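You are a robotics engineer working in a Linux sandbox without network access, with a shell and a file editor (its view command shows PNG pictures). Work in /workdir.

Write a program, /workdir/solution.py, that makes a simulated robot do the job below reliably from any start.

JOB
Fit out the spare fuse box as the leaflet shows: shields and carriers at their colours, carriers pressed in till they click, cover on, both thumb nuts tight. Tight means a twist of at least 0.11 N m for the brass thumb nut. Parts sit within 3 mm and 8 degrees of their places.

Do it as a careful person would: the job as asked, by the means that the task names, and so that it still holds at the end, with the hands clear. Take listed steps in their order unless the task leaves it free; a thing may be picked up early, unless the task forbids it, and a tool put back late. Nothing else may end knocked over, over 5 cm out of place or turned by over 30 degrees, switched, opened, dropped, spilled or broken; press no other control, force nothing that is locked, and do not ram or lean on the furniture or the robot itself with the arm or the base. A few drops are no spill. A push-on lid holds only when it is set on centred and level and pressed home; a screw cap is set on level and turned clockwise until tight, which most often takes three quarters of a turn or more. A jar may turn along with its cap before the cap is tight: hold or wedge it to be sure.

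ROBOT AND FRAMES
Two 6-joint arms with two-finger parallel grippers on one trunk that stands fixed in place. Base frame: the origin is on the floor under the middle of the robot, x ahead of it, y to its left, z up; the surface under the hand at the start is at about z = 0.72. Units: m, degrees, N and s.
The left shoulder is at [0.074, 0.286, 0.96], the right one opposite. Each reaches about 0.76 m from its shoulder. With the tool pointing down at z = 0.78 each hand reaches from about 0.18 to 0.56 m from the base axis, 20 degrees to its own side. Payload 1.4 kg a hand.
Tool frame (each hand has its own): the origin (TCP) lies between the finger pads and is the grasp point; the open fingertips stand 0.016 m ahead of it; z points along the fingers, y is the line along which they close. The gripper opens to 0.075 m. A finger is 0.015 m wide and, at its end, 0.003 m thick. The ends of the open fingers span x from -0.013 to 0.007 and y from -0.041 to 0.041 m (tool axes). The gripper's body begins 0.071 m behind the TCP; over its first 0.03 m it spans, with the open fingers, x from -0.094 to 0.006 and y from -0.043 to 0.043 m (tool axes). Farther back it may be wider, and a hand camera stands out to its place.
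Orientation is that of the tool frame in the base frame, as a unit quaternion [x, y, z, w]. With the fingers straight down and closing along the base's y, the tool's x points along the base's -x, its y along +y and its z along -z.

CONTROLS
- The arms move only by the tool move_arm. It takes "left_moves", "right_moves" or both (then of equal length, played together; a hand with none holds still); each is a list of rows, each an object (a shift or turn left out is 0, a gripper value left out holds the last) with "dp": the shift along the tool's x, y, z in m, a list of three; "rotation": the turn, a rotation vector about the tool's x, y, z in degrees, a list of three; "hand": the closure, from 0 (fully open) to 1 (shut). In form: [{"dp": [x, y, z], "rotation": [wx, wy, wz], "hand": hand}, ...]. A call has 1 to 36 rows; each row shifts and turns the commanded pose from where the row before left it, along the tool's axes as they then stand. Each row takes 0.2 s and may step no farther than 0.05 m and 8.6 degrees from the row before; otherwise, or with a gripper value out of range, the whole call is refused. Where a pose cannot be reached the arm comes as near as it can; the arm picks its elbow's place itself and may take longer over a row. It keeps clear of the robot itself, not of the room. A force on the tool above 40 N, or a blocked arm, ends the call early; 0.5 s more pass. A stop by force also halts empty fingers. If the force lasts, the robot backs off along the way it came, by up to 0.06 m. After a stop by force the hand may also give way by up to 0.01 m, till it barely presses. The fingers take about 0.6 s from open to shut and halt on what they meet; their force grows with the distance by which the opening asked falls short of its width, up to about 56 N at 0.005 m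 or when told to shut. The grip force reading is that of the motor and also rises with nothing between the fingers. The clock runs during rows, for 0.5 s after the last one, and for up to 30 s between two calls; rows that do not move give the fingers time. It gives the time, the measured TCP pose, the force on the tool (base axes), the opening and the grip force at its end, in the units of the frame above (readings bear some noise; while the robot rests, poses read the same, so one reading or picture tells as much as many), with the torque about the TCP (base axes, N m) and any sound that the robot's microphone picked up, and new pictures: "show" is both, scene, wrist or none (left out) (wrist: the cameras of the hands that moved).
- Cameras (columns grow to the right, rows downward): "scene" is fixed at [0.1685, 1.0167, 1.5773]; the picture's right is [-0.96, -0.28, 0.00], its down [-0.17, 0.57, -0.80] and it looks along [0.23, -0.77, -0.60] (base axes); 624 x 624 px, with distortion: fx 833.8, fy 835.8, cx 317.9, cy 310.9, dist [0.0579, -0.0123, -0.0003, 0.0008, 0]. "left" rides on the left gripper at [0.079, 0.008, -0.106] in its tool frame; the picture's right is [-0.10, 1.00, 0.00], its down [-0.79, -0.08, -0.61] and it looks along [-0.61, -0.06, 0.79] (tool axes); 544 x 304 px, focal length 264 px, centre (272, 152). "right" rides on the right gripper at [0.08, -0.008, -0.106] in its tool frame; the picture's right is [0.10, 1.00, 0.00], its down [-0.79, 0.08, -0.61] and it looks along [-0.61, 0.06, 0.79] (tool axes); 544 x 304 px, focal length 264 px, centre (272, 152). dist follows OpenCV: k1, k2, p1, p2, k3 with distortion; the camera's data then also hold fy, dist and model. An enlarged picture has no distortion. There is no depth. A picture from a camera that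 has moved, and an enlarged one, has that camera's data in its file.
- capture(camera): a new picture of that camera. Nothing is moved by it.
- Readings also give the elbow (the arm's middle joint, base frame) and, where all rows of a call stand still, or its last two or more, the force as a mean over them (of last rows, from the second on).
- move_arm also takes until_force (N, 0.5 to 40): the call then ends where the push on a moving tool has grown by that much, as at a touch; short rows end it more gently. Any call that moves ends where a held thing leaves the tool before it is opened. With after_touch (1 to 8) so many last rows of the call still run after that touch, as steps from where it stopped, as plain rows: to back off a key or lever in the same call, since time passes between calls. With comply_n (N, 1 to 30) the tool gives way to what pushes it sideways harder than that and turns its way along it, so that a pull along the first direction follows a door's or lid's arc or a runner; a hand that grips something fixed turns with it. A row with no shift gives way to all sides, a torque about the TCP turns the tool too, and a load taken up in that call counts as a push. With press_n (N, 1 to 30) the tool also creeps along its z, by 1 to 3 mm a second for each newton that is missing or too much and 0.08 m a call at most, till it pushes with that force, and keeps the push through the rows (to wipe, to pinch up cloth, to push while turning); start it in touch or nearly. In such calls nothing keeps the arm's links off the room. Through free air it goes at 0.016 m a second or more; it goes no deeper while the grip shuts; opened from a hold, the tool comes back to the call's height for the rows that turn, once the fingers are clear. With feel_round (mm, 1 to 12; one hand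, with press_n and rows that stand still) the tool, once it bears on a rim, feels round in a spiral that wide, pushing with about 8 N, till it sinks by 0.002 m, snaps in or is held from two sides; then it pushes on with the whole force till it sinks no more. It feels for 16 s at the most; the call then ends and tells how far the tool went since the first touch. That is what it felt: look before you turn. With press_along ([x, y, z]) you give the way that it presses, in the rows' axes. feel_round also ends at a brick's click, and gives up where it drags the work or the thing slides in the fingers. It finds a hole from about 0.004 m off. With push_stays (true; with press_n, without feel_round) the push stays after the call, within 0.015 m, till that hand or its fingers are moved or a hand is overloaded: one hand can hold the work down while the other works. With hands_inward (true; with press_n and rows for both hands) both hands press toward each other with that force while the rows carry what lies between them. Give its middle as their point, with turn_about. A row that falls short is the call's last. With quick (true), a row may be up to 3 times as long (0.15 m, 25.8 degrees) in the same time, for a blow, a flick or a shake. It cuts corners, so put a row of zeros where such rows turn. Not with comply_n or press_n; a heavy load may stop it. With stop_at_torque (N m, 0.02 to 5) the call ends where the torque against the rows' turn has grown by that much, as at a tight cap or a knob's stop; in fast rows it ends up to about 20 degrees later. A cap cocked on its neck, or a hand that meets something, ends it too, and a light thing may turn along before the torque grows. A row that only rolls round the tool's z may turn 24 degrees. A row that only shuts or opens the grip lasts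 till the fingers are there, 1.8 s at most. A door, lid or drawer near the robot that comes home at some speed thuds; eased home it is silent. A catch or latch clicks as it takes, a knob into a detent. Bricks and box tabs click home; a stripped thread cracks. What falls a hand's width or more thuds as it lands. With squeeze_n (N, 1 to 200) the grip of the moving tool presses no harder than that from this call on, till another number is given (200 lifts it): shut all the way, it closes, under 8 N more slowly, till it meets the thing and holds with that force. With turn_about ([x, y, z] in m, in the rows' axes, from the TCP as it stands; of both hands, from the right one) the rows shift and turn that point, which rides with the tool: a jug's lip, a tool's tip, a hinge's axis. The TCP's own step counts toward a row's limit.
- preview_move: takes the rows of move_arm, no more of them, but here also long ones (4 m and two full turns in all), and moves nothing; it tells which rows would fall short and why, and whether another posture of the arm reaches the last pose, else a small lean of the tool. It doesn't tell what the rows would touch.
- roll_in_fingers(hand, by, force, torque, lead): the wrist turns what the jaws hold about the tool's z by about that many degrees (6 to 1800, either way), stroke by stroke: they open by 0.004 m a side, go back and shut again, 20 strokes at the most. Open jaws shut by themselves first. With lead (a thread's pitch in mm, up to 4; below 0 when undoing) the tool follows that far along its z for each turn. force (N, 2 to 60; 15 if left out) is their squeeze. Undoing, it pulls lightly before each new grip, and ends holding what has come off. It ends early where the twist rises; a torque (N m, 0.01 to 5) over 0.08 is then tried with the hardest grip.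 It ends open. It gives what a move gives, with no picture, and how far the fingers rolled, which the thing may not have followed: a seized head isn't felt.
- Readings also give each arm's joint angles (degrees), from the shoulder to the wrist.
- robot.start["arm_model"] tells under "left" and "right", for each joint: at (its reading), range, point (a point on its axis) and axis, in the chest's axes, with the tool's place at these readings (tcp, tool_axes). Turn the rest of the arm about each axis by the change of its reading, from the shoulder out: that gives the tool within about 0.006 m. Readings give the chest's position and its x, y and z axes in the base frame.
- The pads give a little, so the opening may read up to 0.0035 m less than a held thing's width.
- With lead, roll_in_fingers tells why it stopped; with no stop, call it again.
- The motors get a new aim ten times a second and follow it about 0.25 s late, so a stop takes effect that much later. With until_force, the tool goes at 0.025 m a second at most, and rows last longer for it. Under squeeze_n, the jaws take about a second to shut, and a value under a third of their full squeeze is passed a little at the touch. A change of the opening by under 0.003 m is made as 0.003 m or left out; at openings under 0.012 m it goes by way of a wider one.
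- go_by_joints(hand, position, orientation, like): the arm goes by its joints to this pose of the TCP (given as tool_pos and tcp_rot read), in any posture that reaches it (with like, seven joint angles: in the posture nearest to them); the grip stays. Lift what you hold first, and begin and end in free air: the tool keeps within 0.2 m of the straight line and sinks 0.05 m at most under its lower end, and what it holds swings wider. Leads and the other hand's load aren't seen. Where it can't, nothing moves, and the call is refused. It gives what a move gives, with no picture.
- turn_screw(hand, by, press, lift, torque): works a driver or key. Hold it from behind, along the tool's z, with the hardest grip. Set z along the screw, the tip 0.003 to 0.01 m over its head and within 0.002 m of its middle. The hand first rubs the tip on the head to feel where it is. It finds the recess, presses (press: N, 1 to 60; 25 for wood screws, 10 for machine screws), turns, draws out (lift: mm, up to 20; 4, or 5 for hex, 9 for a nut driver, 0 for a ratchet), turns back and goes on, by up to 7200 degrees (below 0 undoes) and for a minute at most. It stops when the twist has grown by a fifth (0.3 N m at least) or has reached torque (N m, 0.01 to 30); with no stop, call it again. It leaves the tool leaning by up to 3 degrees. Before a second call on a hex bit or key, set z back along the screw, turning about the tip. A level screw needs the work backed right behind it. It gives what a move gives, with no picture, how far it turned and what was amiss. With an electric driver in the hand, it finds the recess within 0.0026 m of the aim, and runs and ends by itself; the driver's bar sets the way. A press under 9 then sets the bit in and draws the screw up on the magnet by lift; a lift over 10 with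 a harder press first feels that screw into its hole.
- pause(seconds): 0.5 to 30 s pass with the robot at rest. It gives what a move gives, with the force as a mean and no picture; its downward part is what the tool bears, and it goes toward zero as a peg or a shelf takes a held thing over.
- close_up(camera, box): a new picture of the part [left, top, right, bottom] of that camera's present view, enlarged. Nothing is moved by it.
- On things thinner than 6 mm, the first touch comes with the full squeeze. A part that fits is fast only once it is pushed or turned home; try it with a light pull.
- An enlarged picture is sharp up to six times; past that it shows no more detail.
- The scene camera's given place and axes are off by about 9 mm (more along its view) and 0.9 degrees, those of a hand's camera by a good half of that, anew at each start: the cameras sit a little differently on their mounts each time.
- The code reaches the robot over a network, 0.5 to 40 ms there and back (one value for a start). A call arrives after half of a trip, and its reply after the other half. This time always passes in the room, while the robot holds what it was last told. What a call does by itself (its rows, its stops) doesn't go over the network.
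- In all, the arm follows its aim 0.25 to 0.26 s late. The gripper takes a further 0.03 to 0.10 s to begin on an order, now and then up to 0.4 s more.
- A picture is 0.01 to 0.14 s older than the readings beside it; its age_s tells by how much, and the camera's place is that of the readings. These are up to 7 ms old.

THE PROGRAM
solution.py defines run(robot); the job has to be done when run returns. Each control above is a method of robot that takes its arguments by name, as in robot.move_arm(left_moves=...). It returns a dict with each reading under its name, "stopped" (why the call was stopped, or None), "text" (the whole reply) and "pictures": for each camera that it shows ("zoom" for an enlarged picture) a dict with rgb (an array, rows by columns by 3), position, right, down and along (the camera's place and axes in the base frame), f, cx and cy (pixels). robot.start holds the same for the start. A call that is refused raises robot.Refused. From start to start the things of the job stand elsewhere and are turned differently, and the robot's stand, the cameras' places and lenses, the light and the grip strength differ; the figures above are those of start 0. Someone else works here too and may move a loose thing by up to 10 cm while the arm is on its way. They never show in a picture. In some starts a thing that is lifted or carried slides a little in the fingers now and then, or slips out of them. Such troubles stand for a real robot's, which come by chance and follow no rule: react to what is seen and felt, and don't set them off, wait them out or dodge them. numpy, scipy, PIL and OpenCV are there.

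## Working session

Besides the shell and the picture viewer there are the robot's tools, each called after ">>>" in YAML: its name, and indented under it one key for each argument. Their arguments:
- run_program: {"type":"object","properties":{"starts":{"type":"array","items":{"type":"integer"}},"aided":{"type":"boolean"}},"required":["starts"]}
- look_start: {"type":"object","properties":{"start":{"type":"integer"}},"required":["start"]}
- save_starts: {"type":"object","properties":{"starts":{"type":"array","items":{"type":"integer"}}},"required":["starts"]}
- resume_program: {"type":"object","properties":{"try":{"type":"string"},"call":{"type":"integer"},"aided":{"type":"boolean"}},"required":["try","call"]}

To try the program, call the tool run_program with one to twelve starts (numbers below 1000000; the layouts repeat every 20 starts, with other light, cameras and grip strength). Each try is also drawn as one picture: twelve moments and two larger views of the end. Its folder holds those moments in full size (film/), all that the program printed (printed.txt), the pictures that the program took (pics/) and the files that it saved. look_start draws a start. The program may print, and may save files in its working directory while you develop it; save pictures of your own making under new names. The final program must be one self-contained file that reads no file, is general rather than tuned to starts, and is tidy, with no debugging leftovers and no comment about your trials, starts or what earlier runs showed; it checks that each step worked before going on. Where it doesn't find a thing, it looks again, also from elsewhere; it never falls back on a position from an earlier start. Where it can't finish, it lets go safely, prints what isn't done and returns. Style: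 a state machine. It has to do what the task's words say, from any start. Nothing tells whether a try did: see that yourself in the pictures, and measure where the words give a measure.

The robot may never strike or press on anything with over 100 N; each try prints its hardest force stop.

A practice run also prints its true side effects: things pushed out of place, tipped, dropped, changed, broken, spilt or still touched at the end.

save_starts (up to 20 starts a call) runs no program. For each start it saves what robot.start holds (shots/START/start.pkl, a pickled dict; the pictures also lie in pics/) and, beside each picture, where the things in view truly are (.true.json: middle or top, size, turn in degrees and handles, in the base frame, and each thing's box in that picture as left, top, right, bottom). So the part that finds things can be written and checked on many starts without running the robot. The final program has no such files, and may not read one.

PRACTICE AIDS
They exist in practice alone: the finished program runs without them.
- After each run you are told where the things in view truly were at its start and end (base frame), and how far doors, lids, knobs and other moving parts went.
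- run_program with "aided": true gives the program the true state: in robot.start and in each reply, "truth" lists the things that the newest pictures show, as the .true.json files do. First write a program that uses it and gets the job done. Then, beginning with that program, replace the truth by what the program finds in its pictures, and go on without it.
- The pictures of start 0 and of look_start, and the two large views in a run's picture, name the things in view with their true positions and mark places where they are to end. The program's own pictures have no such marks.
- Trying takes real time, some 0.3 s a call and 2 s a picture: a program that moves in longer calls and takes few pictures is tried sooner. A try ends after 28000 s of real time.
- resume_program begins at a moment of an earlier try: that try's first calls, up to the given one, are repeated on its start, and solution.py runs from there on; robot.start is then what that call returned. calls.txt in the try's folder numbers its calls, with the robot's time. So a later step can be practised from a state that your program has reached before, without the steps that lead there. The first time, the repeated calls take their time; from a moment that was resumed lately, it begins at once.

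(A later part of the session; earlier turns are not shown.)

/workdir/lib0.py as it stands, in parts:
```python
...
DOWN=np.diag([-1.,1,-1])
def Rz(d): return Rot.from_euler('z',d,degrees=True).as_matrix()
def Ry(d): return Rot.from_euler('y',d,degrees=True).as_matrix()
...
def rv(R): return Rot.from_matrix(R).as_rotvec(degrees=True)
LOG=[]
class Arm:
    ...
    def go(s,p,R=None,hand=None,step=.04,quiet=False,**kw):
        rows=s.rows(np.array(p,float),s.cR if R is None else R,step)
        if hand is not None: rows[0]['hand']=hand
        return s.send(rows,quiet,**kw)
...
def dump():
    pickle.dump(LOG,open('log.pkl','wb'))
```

View /workdir/v/a.png

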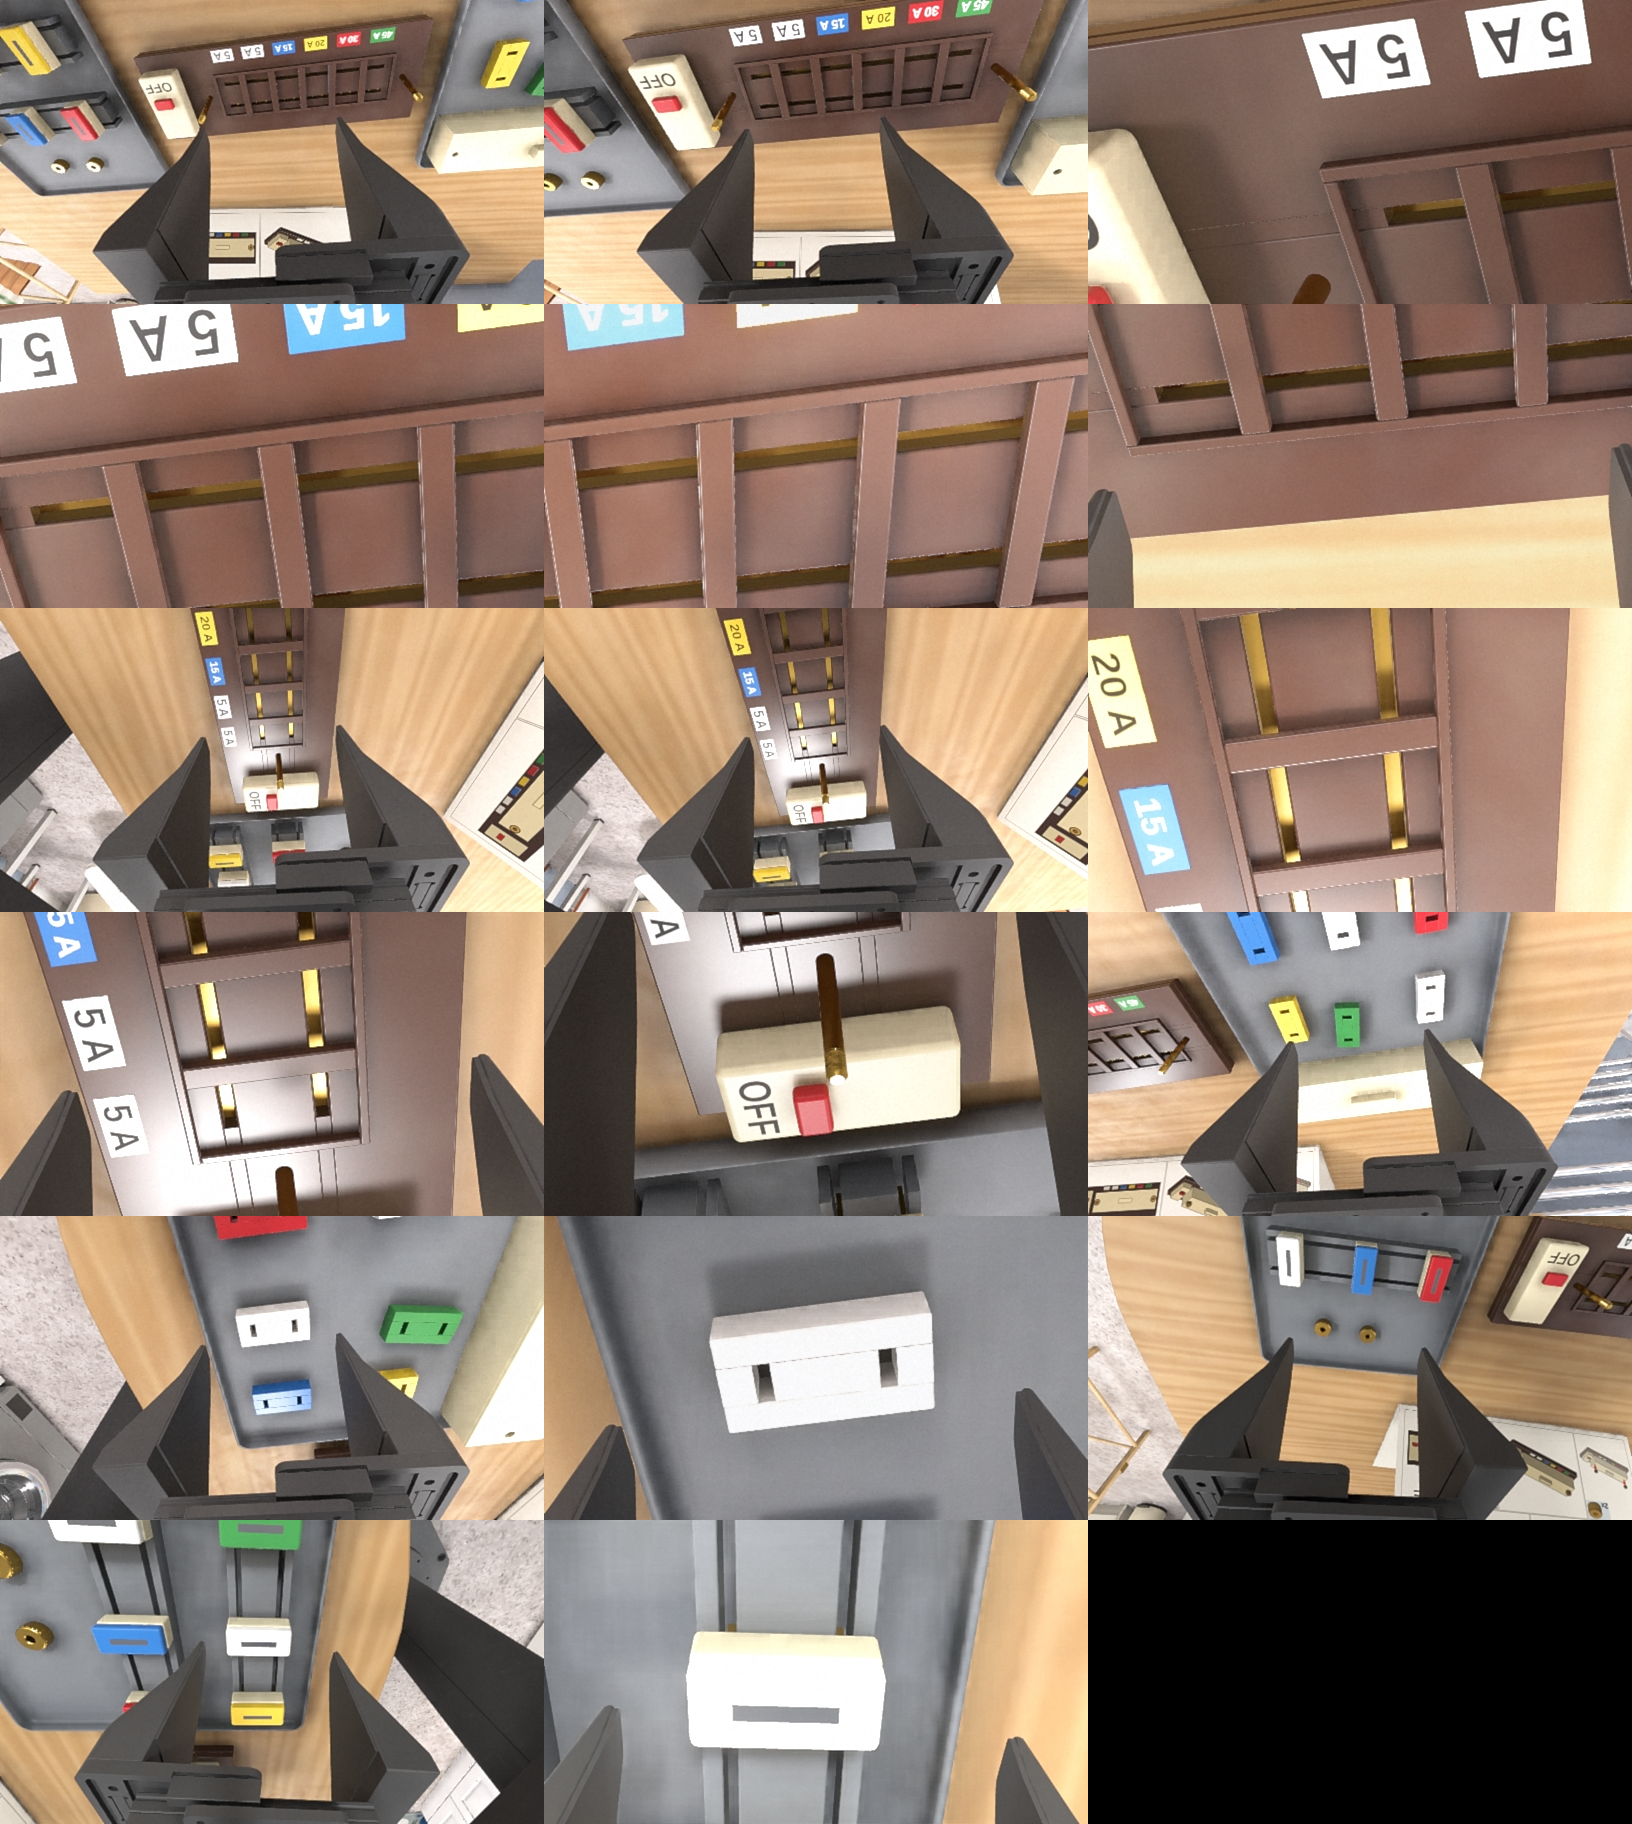

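```bash
cd /workdir; cat >> lib0.py <<'E'
class Kin:
    def __init__(s,start,side):
        m=start['arm_model'][side]; idx=[0,1,3,4,5,6]
        c=np.array(start['chest position']); A=np.array(start['chest axes']).T
        s.q0=np.array(m['at'])[idx]; s.lim=np.array(m['range'])[idx]
        s.pt=np.array(m['point'])[idx]@A.T+c; s.ax=np.array(m['axis'])[idx]@A.T; s.ax/=np.linalg.norm(s.ax,axis=1)[:,None]
        s.p0=A@np.array(m['tcp'])+c; s.R0=Rot.from_matrix(A@np.array(m['tool_axes']).T).as_matrix()
    def fk(s,q,jac=False):
        R=np.eye(3); t=np.zeros(3); axs=[]; pts=[]
        Rs=Rot.from_rotvec(s.ax*np.radians(q-s.q0)[:,None]).as_matrix()
        for i in range(6):
            axs.append(R@s.ax[i]); pts.append(R@s.pt[i]+t)
            t=t+R@(s.pt[i]-Rs[i]@s.pt[i]); R=R@Rs[i]
        p=R@s.p0+t; R=R@s.R0
        if not jac: return p,R
        axs=np.array(axs); pts=np.array(pts)
        return p,R,np.vstack([np.cross(axs,p-pts).T,axs.T])*np.pi/180
    def ik(s,p,R,q):
        q=np.array(q,float)
        for i in range(60):
            pp,RR,J=s.fk(q,True); e=np.r_[p-pp,np.radians(rv(R@RR.T))]
            if np.abs(e).max()<1e-6: break
            dq=np.linalg.solve(J.T@J+1e-10*np.eye(6),J.T@e); q=q+dq*min(1,20/np.abs(dq).max())
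        return q
def q6(q): return np.array(q)[[0,1,3,4,5,6]]
E
cat > solution.py <<'E'
import sys,os
sys.path.insert(0,'/workdir')
from lib0 import *
def run(robot):
    L=Arm(robot,'left'); K=Kin(robot.start,'left')
    D=[]
    def goq(q,tag):
        p,R=K.fk(q); L.go(p,R,quiet=True)
        qm=K.ik(L.p,L.R,q); D.append((tag,q.copy(),qm,q6(L.q),L.F,L.p,L.r['time'],L.r['left_moment']))
    R0=Ry(-20)@DOWN
    L.go([.45,.15,.86],R0)
    q0=K.ik(L.cp,L.cR,q6(L.q)); print(q0)
    for j in range(6):
        amp=[2.5,3,3,4,4,5][j]
        n=10
        seq=list(np.linspace(0,amp,n+1)[1:])+list(np.linspace(amp,-amp,2*n+1)[1:])+list(np.linspace(-amp,0,n+1)[1:])
        for a in seq:
            q=q0.copy(); q[j]+=a; goq(q,j)
    pickle.dump(D,open('id.pkl','wb'))
E
```

```text
(no output)
```

>>> run_program:
  starts: [1,4]

```text
start 1: the program ran to its end; ended at 182 s after 241 calls; force stops 0; side effects: none; picture: runs/005_start1/film.png
truly, at the start (base frame, m): six-way fuse base middle [0.477, 0.122, 0.755], turned -90.0 degrees; green fuse shield middle [0.499, 0.416, 0.73], turned -99.0 degrees; red fuse shield middle [0.396, 0.5, 0.73], turned -90.0 degrees; yellow fuse shield middle [0.482, 0.36, 0.73], turned -90.0 degrees; blue fuse shield middle [0.396, 0.36, 0.73], turned -90.0 degrees; white fuse shield middle [0.482, 0.5, 0.73], turned -90.0 degrees; white fuse shield middle [0.396, 0.43, 0.73], turned -90.0 degrees; fuse cover middle [0.576, 0.43, 0.75], turned -90.0 degrees; green fuse carrier middle [0.396, -0.255, 0.745], turned -90.0 degrees; red fuse carrier middle [0.482, -0.115, 0.745], turned -90.0 degrees; yellow fuse carrier middle [0.396, -0.115, 0.745], turned -90.0 degrees; blue fuse carrier middle [0.482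, -0.185, 0.745], turned -90.0 degrees; white fuse carrier middle [0.396, -0.185, 0.745], turned -90.0 degrees; white fuse carrier middle [0.482, -0.255, 0.745], turned -90.0 degrees; brass thumb nut middle [0.571, -0.169, 0.73], turned -26.0 degrees; brass thumb nut middle [0.568, -0.225, 0.73], turned -90.0 degrees
truly, at the end (base frame, m): six-way fuse base middle [0.477, 0.122, 0.755], turned -90.0 degrees; green fuse shield middle [0.499, 0.416, 0.73], turned -99.0 degrees; red fuse shield middle [0.396, 0.5, 0.73], turned -90.0 degrees; yellow fuse shield middle [0.482, 0.36, 0.73], turned -90.0 degrees; blue fuse shield middle [0.396, 0.36, 0.73], turned -90.0 degrees; white fuse shield middle [0.482, 0.5, 0.73], turned -90.0 degrees; white fuse shield middle [0.396, 0.43, 0.73], turned -90.0 degrees; fuse cover middle [0.576, 0.43, 0.75], turned -90.0 degrees; green fuse carrier middle [0.396, -0.255, 0.745], turned -90.0 degrees; red fuse carrier middle [0.482, -0.115, 0.745], turned -90.0 degrees; yellow fuse carrier middle [0.396, -0.115, 0.745], turned -90.0 degrees; blue fuse carrier middle [0.482, -0.185, 0.745], turned -90.0 degrees; white fuse carrier middle [0.396, -0.185, 0.745], turned -90.0 degrees; white fuse carrier middle [0.482, -0.255, 0.745], turned -90.0 degrees; brass thumb nut middle [0.571, -0.169, 0.73], turned -26.0 degrees; brass thumb nut middle [0.568, -0.225, 0.73], turned -90.0 degrees
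left t 1.4 cmd [0.45 0.15 0.86] err [-10.3   3.7   8.7] rot [-0.33  2.05 -0.76] F [ 1.7 -0.8  1.2] q [21.4, 26.7, 0.0, 96.6, 39.7, 96.0, 19.8] gap 0.0751 0.0 None
[21.8369991  28.1293721  96.81448194 36.39508307 97.30744899 20.63249431]

start 4: the program ran to its end; ended at 177 s after 241 calls; force stops 0; side effects: none; picture: runs/005_start4/film.png
truly, at the start (base frame, m): six-way fuse base middle [0.448, -0.03, 0.755], turned -90.0 degrees; green fuse shield middle [0.39, 0.276, 0.73], turned -24.0 degrees; red fuse shield middle [0.321, 0.343, 0.73], turned -91.0 degrees; yellow fuse shield middle [0.405, 0.202, 0.73], turned -91.0 degrees; blue fuse shield middle [0.319, 0.203, 0.73], turned -91.0 degrees; white fuse shield middle [0.407, 0.342, 0.73], turned -91.0 degrees; white fuse shield middle [0.32, 0.273, 0.73], turned -91.0 degrees; fuse cover middle [0.5, 0.271, 0.75], turned -91.0 degrees; green fuse carrier middle [0.341, -0.394, 0.745], turned -92.0 degrees; red fuse carrier middle [0.431, -0.257, 0.745], turned -92.0 degrees; yellow fuse carrier middle [0.345, -0.254, 0.745], turned -92.0 degrees; blue fuse carrier middle [0.48, -0.339, 0.734], turned 47.0 degrees; white fuse carrier middle [0.343, -0.324, 0.745], turned -92.0 degrees; white fuse carrier middle [0.427, -0.397, 0.745], turned -92.0 degrees; brass thumb nut middle [0.527, -0.3, 0.73], turned 75.0 degrees; brass thumb nut middle [0.514, -0.369, 0.73], turned -92.0 degrees
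truly, at the end (base frame, m): six-way fuse base middle [0.448, -0.03, 0.755], turned -90.0 degrees; green fuse shield middle [0.39, 0.276, 0.73], turned -24.0 degrees; red fuse shield middle [0.321, 0.343, 0.73], turned -91.0 degrees; yellow fuse shield middle [0.405, 0.202, 0.73], turned -91.0 degrees; blue fuse shield middle [0.319, 0.203, 0.73], turned -91.0 degrees; white fuse shield middle [0.407, 0.342, 0.73], turned -91.0 degrees; white fuse shield middle [0.32, 0.273, 0.73], turned -91.0 degrees; fuse cover middle [0.5, 0.271, 0.75], turned -91.0 degrees; green fuse carrier middle [0.341, -0.394, 0.745], turned -92.0 degrees; red fuse carrier middle [0.431, -0.257, 0.745], turned -92.0 degrees; yellow fuse carrier middle [0.345, -0.254, 0.745], turned -92.0 degrees; blue fuse carrier middle [0.48, -0.339, 0.734], turned 47.0 degrees; white fuse carrier middle [0.343, -0.324, 0.745], turned -92.0 degrees; white fuse carrier middle [0.427, -0.397, 0.745], turned -92.0 degrees; brass thumb nut middle [0.527, -0.3, 0.73], turned 75.0 degrees; brass thumb nut middle [0.514, -0.369, 0.73], turned -92.0 degrees
left t 1.9 cmd [0.45 0.15 0.86] err [-7.  -4.1  7.2] rot [-0.61  1.13  0.82] F [-0.1 -0.6  0.4] q [22.4, 27.3, 0.0, 96.2, 38.9, 96.8, 22.2] gap 0.075 0.2 None
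[21.85167393 28.17044128 96.77222904 36.38846618 97.31310606 20.65071926]
```

```bash
cd /workdir; python3 -c "import matplotlib" ; cat > t.py <<'E'
import pickle, numpy as np, cv2
np.set_printoptions(precision=2,suppress=True,linewidth=220)
M=np.full((600,1800,3),255,np.uint8)
for k,s in enumerate((1,4)):
    D=pickle.load(open(f'runs/005_start{s}/id.pkl','rb'))
    for j in range(6):
        d=[x for x in D if x[0]==j]; c=np.array([x[1][j] for x in d]); m=np.array([x[2][j] for x in d]); c0=c[-1]
        if k==0: print(j,'move',np.diff(m))
        print(s,j,'err',(c-m)[[6,7,8,9]],(c-m)[[26,27,28,29]], 'others', np.ptp(np.array([x[2] for x in d]),axis=0), 'ik-vs-read',np.abs(np.array([x[2]-x[3] for x in d])).max())
        P=np.c_[j*300+150+(c-c0)*28,k*300+150-(m-c0)*28].astype(np.int32)
        cv2.polylines(M,[P],False,(0,0,0)); cv2.line(M,(j*300,k*300+300),(j*300+300,k*300),(200,200,200))
        for p in P: cv2.circle(M,tuple(int(v) for v in p),2,(0,0,255),-1)
cv2.imwrite('v/a.png',M)
E
python3 t.py
```

```text
0 move [ 0.28  0.21  0.3   0.15  0.3   0.17  0.3   0.27  0.13  0.   -0.12 -0.01 -0.04 -0.15 -0.27 -0.15 -0.23 -0.4  -0.17 -0.13 -0.49 -0.19 -0.02 -0.2  -0.46 -0.3  -0.22  0.   -0.26 -0.    0.04  0.08  0.1   0.06  0.02  0.31
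  0.31  0.19  0.29]
1 0 err [0.53 0.49 0.46 0.58] [-0.36 -0.38 -0.64 -0.63] others [3.79 0.78 0.39 0.35 0.38 0.36] ik-vs-read 0.2505400290925053
1 move [-0.03  0.48  0.41  0.2   0.43 -0.    0.41  0.35  0.28 -0.02  0.01  0.    0.    0.03 -0.    0.01 -0.02  0.01 -0.52  0.02 -0.6  -0.09 -0.25 -0.16 -0.34 -0.45 -0.2  -0.33 -0.22 -0.09  0.09  0.01  0.   -0.02  0.02 -0.01
 -0.   -0.    0.2 ]
1 1 err [1.21 1.1  1.05 1.07] [-1.65 -1.74 -1.72 -1.8 ] others [0.22 3.25 0.44 0.69 0.25 0.21] ik-vs-read 0.22225464199664913
2 move [-0.02  0.08  0.84  0.19 -0.11  0.79 -0.12  0.37  0.16 -0.01 -0.04  0.02  0.13 -0.03 -0.01 -0.4  -0.31 -0.52 -0.11 -0.29 -0.29 -0.35 -0.19 -0.06 -0.52  0.04 -0.74 -0.02 -0.32  0.03  0.01  0.05  0.    0.03 -0.17  0.05
  0.41  0.34  0.46]
1 2 err [0.55 0.97 0.9  1.04] [-1.12 -0.68 -0.96 -0.94] others [0.11 0.56 4.17 0.31 0.21 0.23] ik-vs-read 0.1812159441211918
3 move [ 0.06 -0.1   0.45  0.38  0.46  0.29  0.47  0.21  0.79 -0.01  0.    0.02  0.01 -0.24 -0.32 -0.65 -0.38 -0.17 -0.44 -0.75 -0.29 -0.56 -0.38 -0.54 -0.22 -0.19 -0.39 -0.35 -0.44 -0.3  -0.04  0.06  0.11  0.24  0.35  0.45
  0.29  0.43  0.66]
1 3 err [0.91 0.84 1.03 0.65] [-1.06 -1.07 -1.12 -1.08] others [0.12 0.16 0.42 6.62 0.29 0.21] ik-vs-read 0.24351044606799377
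4 move [ 0.48  0.23  0.51  0.4   0.26  0.49  0.48  0.09  0.41  0.28 -0.14 -0.03 -0.21 -0.42 -0.36 -0.36 -0.66 -0.11 -0.51 -0.35 -0.51 -0.14 -0.47 -0.4  -0.51 -0.34 -0.14 -0.49 -0.41 -0.12  0.13 -0.01  0.15  0.4   0.1   0.65
  0.48  0.12  0.51]
1 4 err [0.78 0.7  1.   1.  ] [-0.57 -0.83 -0.74 -0.73] others [0.12 0.16 0.25 0.39 6.68 0.21] ik-vs-read 0.20982574976881807
5 move [ 0.34  0.47  0.58  0.46  0.57  0.47  0.61  0.36  0.58  0.    0.    0.   -0.37 -0.48 -0.48 -0.62 -0.47 -0.5  -0.41 -0.72 -0.45 -0.25 -0.46 -0.8  -0.45 -0.4  -0.56 -0.46 -0.47 -0.14  0.12 -0.    0.6  -0.01  0.7   0.66
  0.49  0.59  0.22]
1 5 err [0.81 0.7  0.83 0.76] [-0.9  -0.84 -0.88 -0.91] others [0.13 0.18 0.26 0.22 0.45 8.47] ik-vs-read 0.17379223801446386
4 0 err [0.53 0.53 0.52 0.41] [-0.55 -0.55 -0.57 -0.6 ] others [4.02 0.16 0.26 0.5  0.41 0.59] ik-vs-read 0.20917808034116092
4 1 err [1.13 1.   1.02 1.24] [-1.66 -1.46 -1.73 -1.38] others [0.12 3.46 0.54 0.42 0.27 0.21] ik-vs-read 0.2364067756895878
4 2 err [0.62 0.88 0.55 0.91] [-1.03 -1.3  -0.9  -0.96] others [0.13 0.45 4.2  0.35 0.2  0.21] ik-vs-read 0.22553411731209394
4 3 err [1.03 1.06 1.1  1.27] [-1.2  -0.9  -1.31 -1.07] others [0.11 0.18 0.69 5.84 0.2  0.17] ik-vs-read 0.2090362928336731
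4 4 err [0.76 0.91 0.81 0.69] [-0.88 -0.65 -0.68 -0.82] others [0.11 0.18 0.3  0.68 6.5  0.24] ik-vs-read 0.19328319601777366
4 5 err [0.95 0.71 0.65 0.78] [-0.82 -0.74 -0.77 -0.65] others [0.09 0.16 0.28 0.28 0.24 8.77] ik-vs-read 0.18651163861091646Traceback (most recent call last):
  File "<string>", line 1, in <module>
    import matplotlib
ModuleNotFoundError: No module named 'matplotlib'
```

View /workdir/v/a.png

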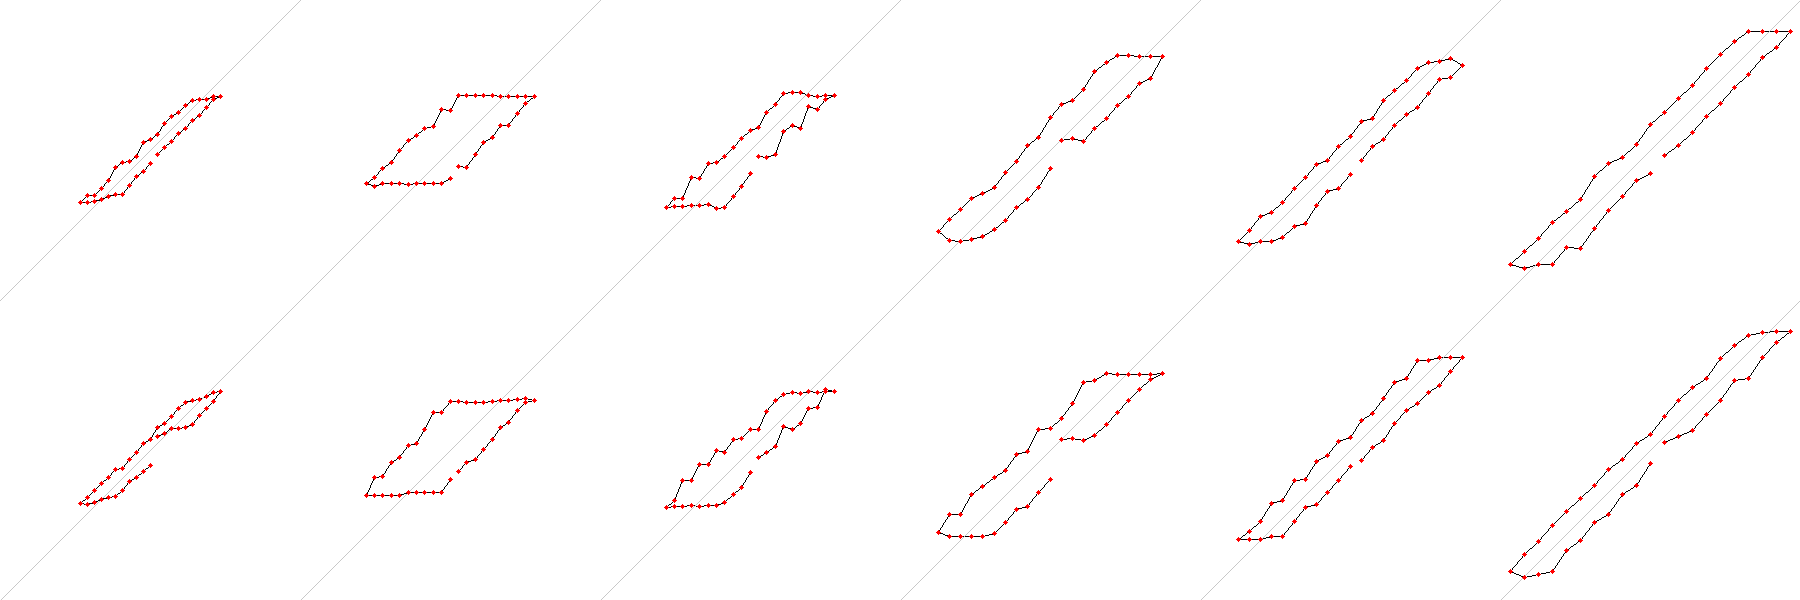

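```bash
cd /workdir; cat >> lib0.py <<'E'
def mosaic(A,tag,n=3,rows=2):
    import cv2
    base=A.pic(tag); LOG.pop()
    W,H=544*n,304*n
    M=cv2.resize(base['rgb'],(W,H),interpolation=cv2.INTER_CUBIC).astype(float)
    f=base['f']*n; cx=base['cx']*n; cy=base['cy']*n
    out=M.copy()
    for i in range(n):
        for j in range(rows):
            z=A.pic('z',[i*544/n,j*304/n,(i+1)*544/n,(j+1)*304/n]); LOG.pop()
            s=f/z['f']; T=np.array([[s,0,cx-.5-s*(z['cx']-.5)],[0,s,cy-.5-s*(z['cy']-.5)]])
            w=cv2.warpAffine(z['rgb'],T,(W,H)).astype(float); m=cv2.warpAffine(np.ones((304,544)),T,(W,H))>.999
            out[m]=w[m]
    pic=dict(base); pic.update(rgb=out.clip(0,255).astype(np.uint8),f=f,cx=cx,cy=cy)
    LOG.append(dict(tag=tag,side=A.side,pic=pic,p=A.p,R=A.R,q=A.q,gap=A.gap,small=base))
    cv2.imwrite(f'mos_{tag}.png',pic['rgb'][...,::-1])
E
cat > solution.py <<'E'
import sys,os
sys.path.insert(0,'/workdir')
from lib0 import *
def run(robot):
    L=Arm(robot,'left'); R=Arm(robot,'right')
    R.go([.36,-.2,.92],DOWN)
    L.go([.44,.177,.87],DOWN); mosaic(L,'b0')
    L.go([.43,.22,.82],Ry(-22)@DOWN); mosaic(L,'b1')
    L.go([.43,.17,.84],Rz(-80)@DOWN); mosaic(L,'b2')
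    L.go([.43,.22,.85],Rz(80)@DOWN); mosaic(L,'b3')
    L.go([.43,.3,.88],DOWN);L.go([.43,.49,.81],DOWN); mosaic(L,'s0')
    L.go([.49,.49,.83],Ry(-22)@DOWN); mosaic(L,'s1')
    L.go([.4,.49,.9],DOWN)
    R.go([.47,-.14,.8],DOWN); mosaic(R,'c0')
    R.go([.45,-.14,.8],Rz(80)@DOWN); mosaic(R,'c1')
    R.go([.35,-.12,.8],Ry(-25)@DOWN); mosaic(R,'c2')
    R.go([.35,-.12,.9],DOWN)
    robot.capture(camera='scene')
    dump()
E
```

```text
(no output)
```

>>> run_program:
  starts: [14]
  aided: true

```text
start 14: the program ran to its end; ended at 33 s after 77 calls; force stops 0; side effects: none; picture: runs/006_start14/film.png
truly, at the start (base frame, m): six-way fuse base middle [0.422, 0.177, 0.755], turned -96.0 degrees; green fuse shield middle [0.407, 0.495, 0.73], turned -9.0 degrees; red fuse shield middle [0.338, 0.554, 0.73], turned -87.0 degrees; yellow fuse shield middle [0.432, 0.42, 0.73], turned -87.0 degrees; blue fuse shield middle [0.346, 0.415, 0.73], turned -87.0 degrees; white fuse shield middle [0.423, 0.559, 0.73], turned -87.0 degrees; white fuse shield middle [0.342, 0.485, 0.73], turned -87.0 degrees; fuse cover middle [0.521, 0.495, 0.75], turned -87.0 degrees; green fuse carrier middle [0.333, -0.189, 0.745], turned -95.0 degrees; red fuse carrier middle [0.431, -0.058, 0.745], turned -95.0 degrees; yellow fuse carrier middle [0.346, -0.05, 0.745], turned -95.0 degrees; blue fuse carrier middle [0.474, -0.148, 0.734], turned -37.0 degrees; white fuse carrier middle [0.339, -0.12, 0.745], turned -95.0 degrees; white fuse carrier middle [0.419, -0.197, 0.745], turned -95.0 degrees; brass thumb nut middle [0.514, -0.095, 0.73], turned -95.0 degrees; brass thumb nut middle [0.518, -0.171, 0.73], turned -105.0 degrees
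truly, at the end (base frame, m): six-way fuse base middle [0.422, 0.177, 0.755], turned -96.0 degrees; green fuse shield middle [0.407, 0.495, 0.73], turned -9.0 degrees; red fuse shield middle [0.338, 0.554, 0.73], turned -87.0 degrees; yellow fuse shield middle [0.432, 0.42, 0.73], turned -87.0 degrees; blue fuse shield middle [0.346, 0.415, 0.73], turned -87.0 degrees; white fuse shield middle [0.423, 0.559, 0.73], turned -87.0 degrees; white fuse shield middle [0.342, 0.485, 0.73], turned -87.0 degrees; fuse cover middle [0.521, 0.495, 0.75], turned -87.0 degrees; green fuse carrier middle [0.333, -0.189, 0.745], turned -95.0 degrees; red fuse carrier middle [0.431, -0.058, 0.745], turned -95.0 degrees; yellow fuse carrier middle [0.346, -0.05, 0.745], turned -95.0 degrees; blue fuse carrier middle [0.474, -0.148, 0.734], turned -37.0 degrees; white fuse carrier middle [0.339, -0.12, 0.745], turned -95.0 degrees; white fuse carrier middle [0.419, -0.197, 0.745], turned -95.0 degrees; brass thumb nut middle [0.514, -0.095, 0.73], turned -95.0 degrees; brass thumb nut middle [0.518, -0.171, 0.73], turned -105.0 degrees
right t 1.8 cmd [ 0.36 -0.2   0.92] err [-0.5  3.3  7.2] rot [ 0.8  -0.57 -1.72] F [-0.3 -0.4  1.9] q [16.3, 19.0, 0.0, 94.2, 65.9, 89.4, 18.0] gap 0.0749 0.1 None
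left t 3.5 cmd [0.44  0.177 0.87 ] err [-4.2  5.8  2.4] rot [ 0.46  0.23 -1.03] F [-3.1  1.4 -0.9] q [15.9, 40.0, 0.0, 75.0, 65.2, 90.5, 14.9] gap 0.0749 0.2 None
left t 5.4 cmd [0.43 0.22 0.82] err [-13.7  -3.   -7.9] rot [-0.04  4.62  0.23] F [ 3.3 -1.9 -0.5] q [13.4, 24.7, 0.0, 114.2, 24.1, 94.0, 12.9] gap 0.0749 0.1 None
left t 8.8 cmd [0.43 0.17 0.84] err [0.7 0.8 3.7] rot [-0.84 -1.54  2.91] F [-3.7  1.   0. ] q [24.3, 35.9, 0.0, 88.6, 53.9, 89.9, -52.8] gap 0.0749 0.1 None
left t 14.1 cmd [0.43 0.22 0.85] err [-4.3 -2.3 -5. ] rot [-0.03  1.47 -3.07] F [ 2.9  0.3 -0.3] q [5.9, 30.4, 0.0, 97.4, 53.7, 89.9, 82.9] gap 0.0749 0.0 None
left t 17.4 cmd [0.43 0.3  0.88] err [-0.1 -3.8  2.2] rot [-0.11 -0.69  2.75] F [-3.9  0.3 -1.4] q [0.2, 33.4, 0.0, 83.6, 62.4, 89.9, 2.9] gap 0.0749 0.1 None
left t 19.2 cmd [0.43 0.49 0.81] err [-4.2 -2.6  5.5] rot [-0.11  0.46  1.72] F [-4.1 -1.  -0.3] q [-24.7, 47.6, 0.0, 75.3, 57.6, 90.1, -22.9] gap 0.0749 0.0 None
left t 21.0 cmd [0.49 0.49 0.83] err [-5.1  2.5 -8.4] rot [ 0.16  2.66 -0.2 ] F [ 3.4  1.1 -0.3] q [-25.0, 42.0, 0.0, 83.3, 37.0, 82.1, -23.9] gap 0.0749 0.0 None
left t 22.8 cmd [0.4  0.49 0.9 ] err [ 12.4  -1.5 -14.7] rot [-0.69 -2.29  0.46] F [-0.4 -0.1 -0.8] q [-26.1, 38.0, 0.0, 75.1, 65.2, 88.4, -25.6] gap 0.0749 0.1 None
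right t 24.3 cmd [ 0.47 -0.14  0.8 ] err [-2.9 -3.7  3.4] rot [ 0.57 -0.11  0.34] F [-2.4 -0.8  0. ] q [19.0, 54.2, 0.0, 65.9, 59.6, 89.4, 18.5] gap 0.0749 0.2 None
right t 27.6 cmd [ 0.45 -0.14  0.8 ] err [-5.7 -3.3 -9. ] rot [-0.49  1.83 -3.32] F [ 3.6  1.4 -0.5] q [26.7, 49.0, 0.0, 78.7, 54.1, 89.5, -50.0] gap 0.0749 0.0 None
right t 31.0 cmd [ 0.35 -0.12  0.8 ] err [-4.6 -4.1 -6. ] rot [-1.14  2.49  3.04] F [ 2.   1.4 -0.6] q [34.1, 19.9, 0.0, 127.4, 13.6, 102.2, 28.8] gap 0.0749 0.1 None
right t 32.9 cmd [ 0.35 -0.12  0.9 ] err [13.6  3.9  0. ] rot [ 0.92 -4.93 -0.92] F [-1.9 -0.6 -0.5] q [28.5, 24.0, 0.0, 93.1, 58.2, 91.6, 29.2] gap 0.0749 0.1 None
```

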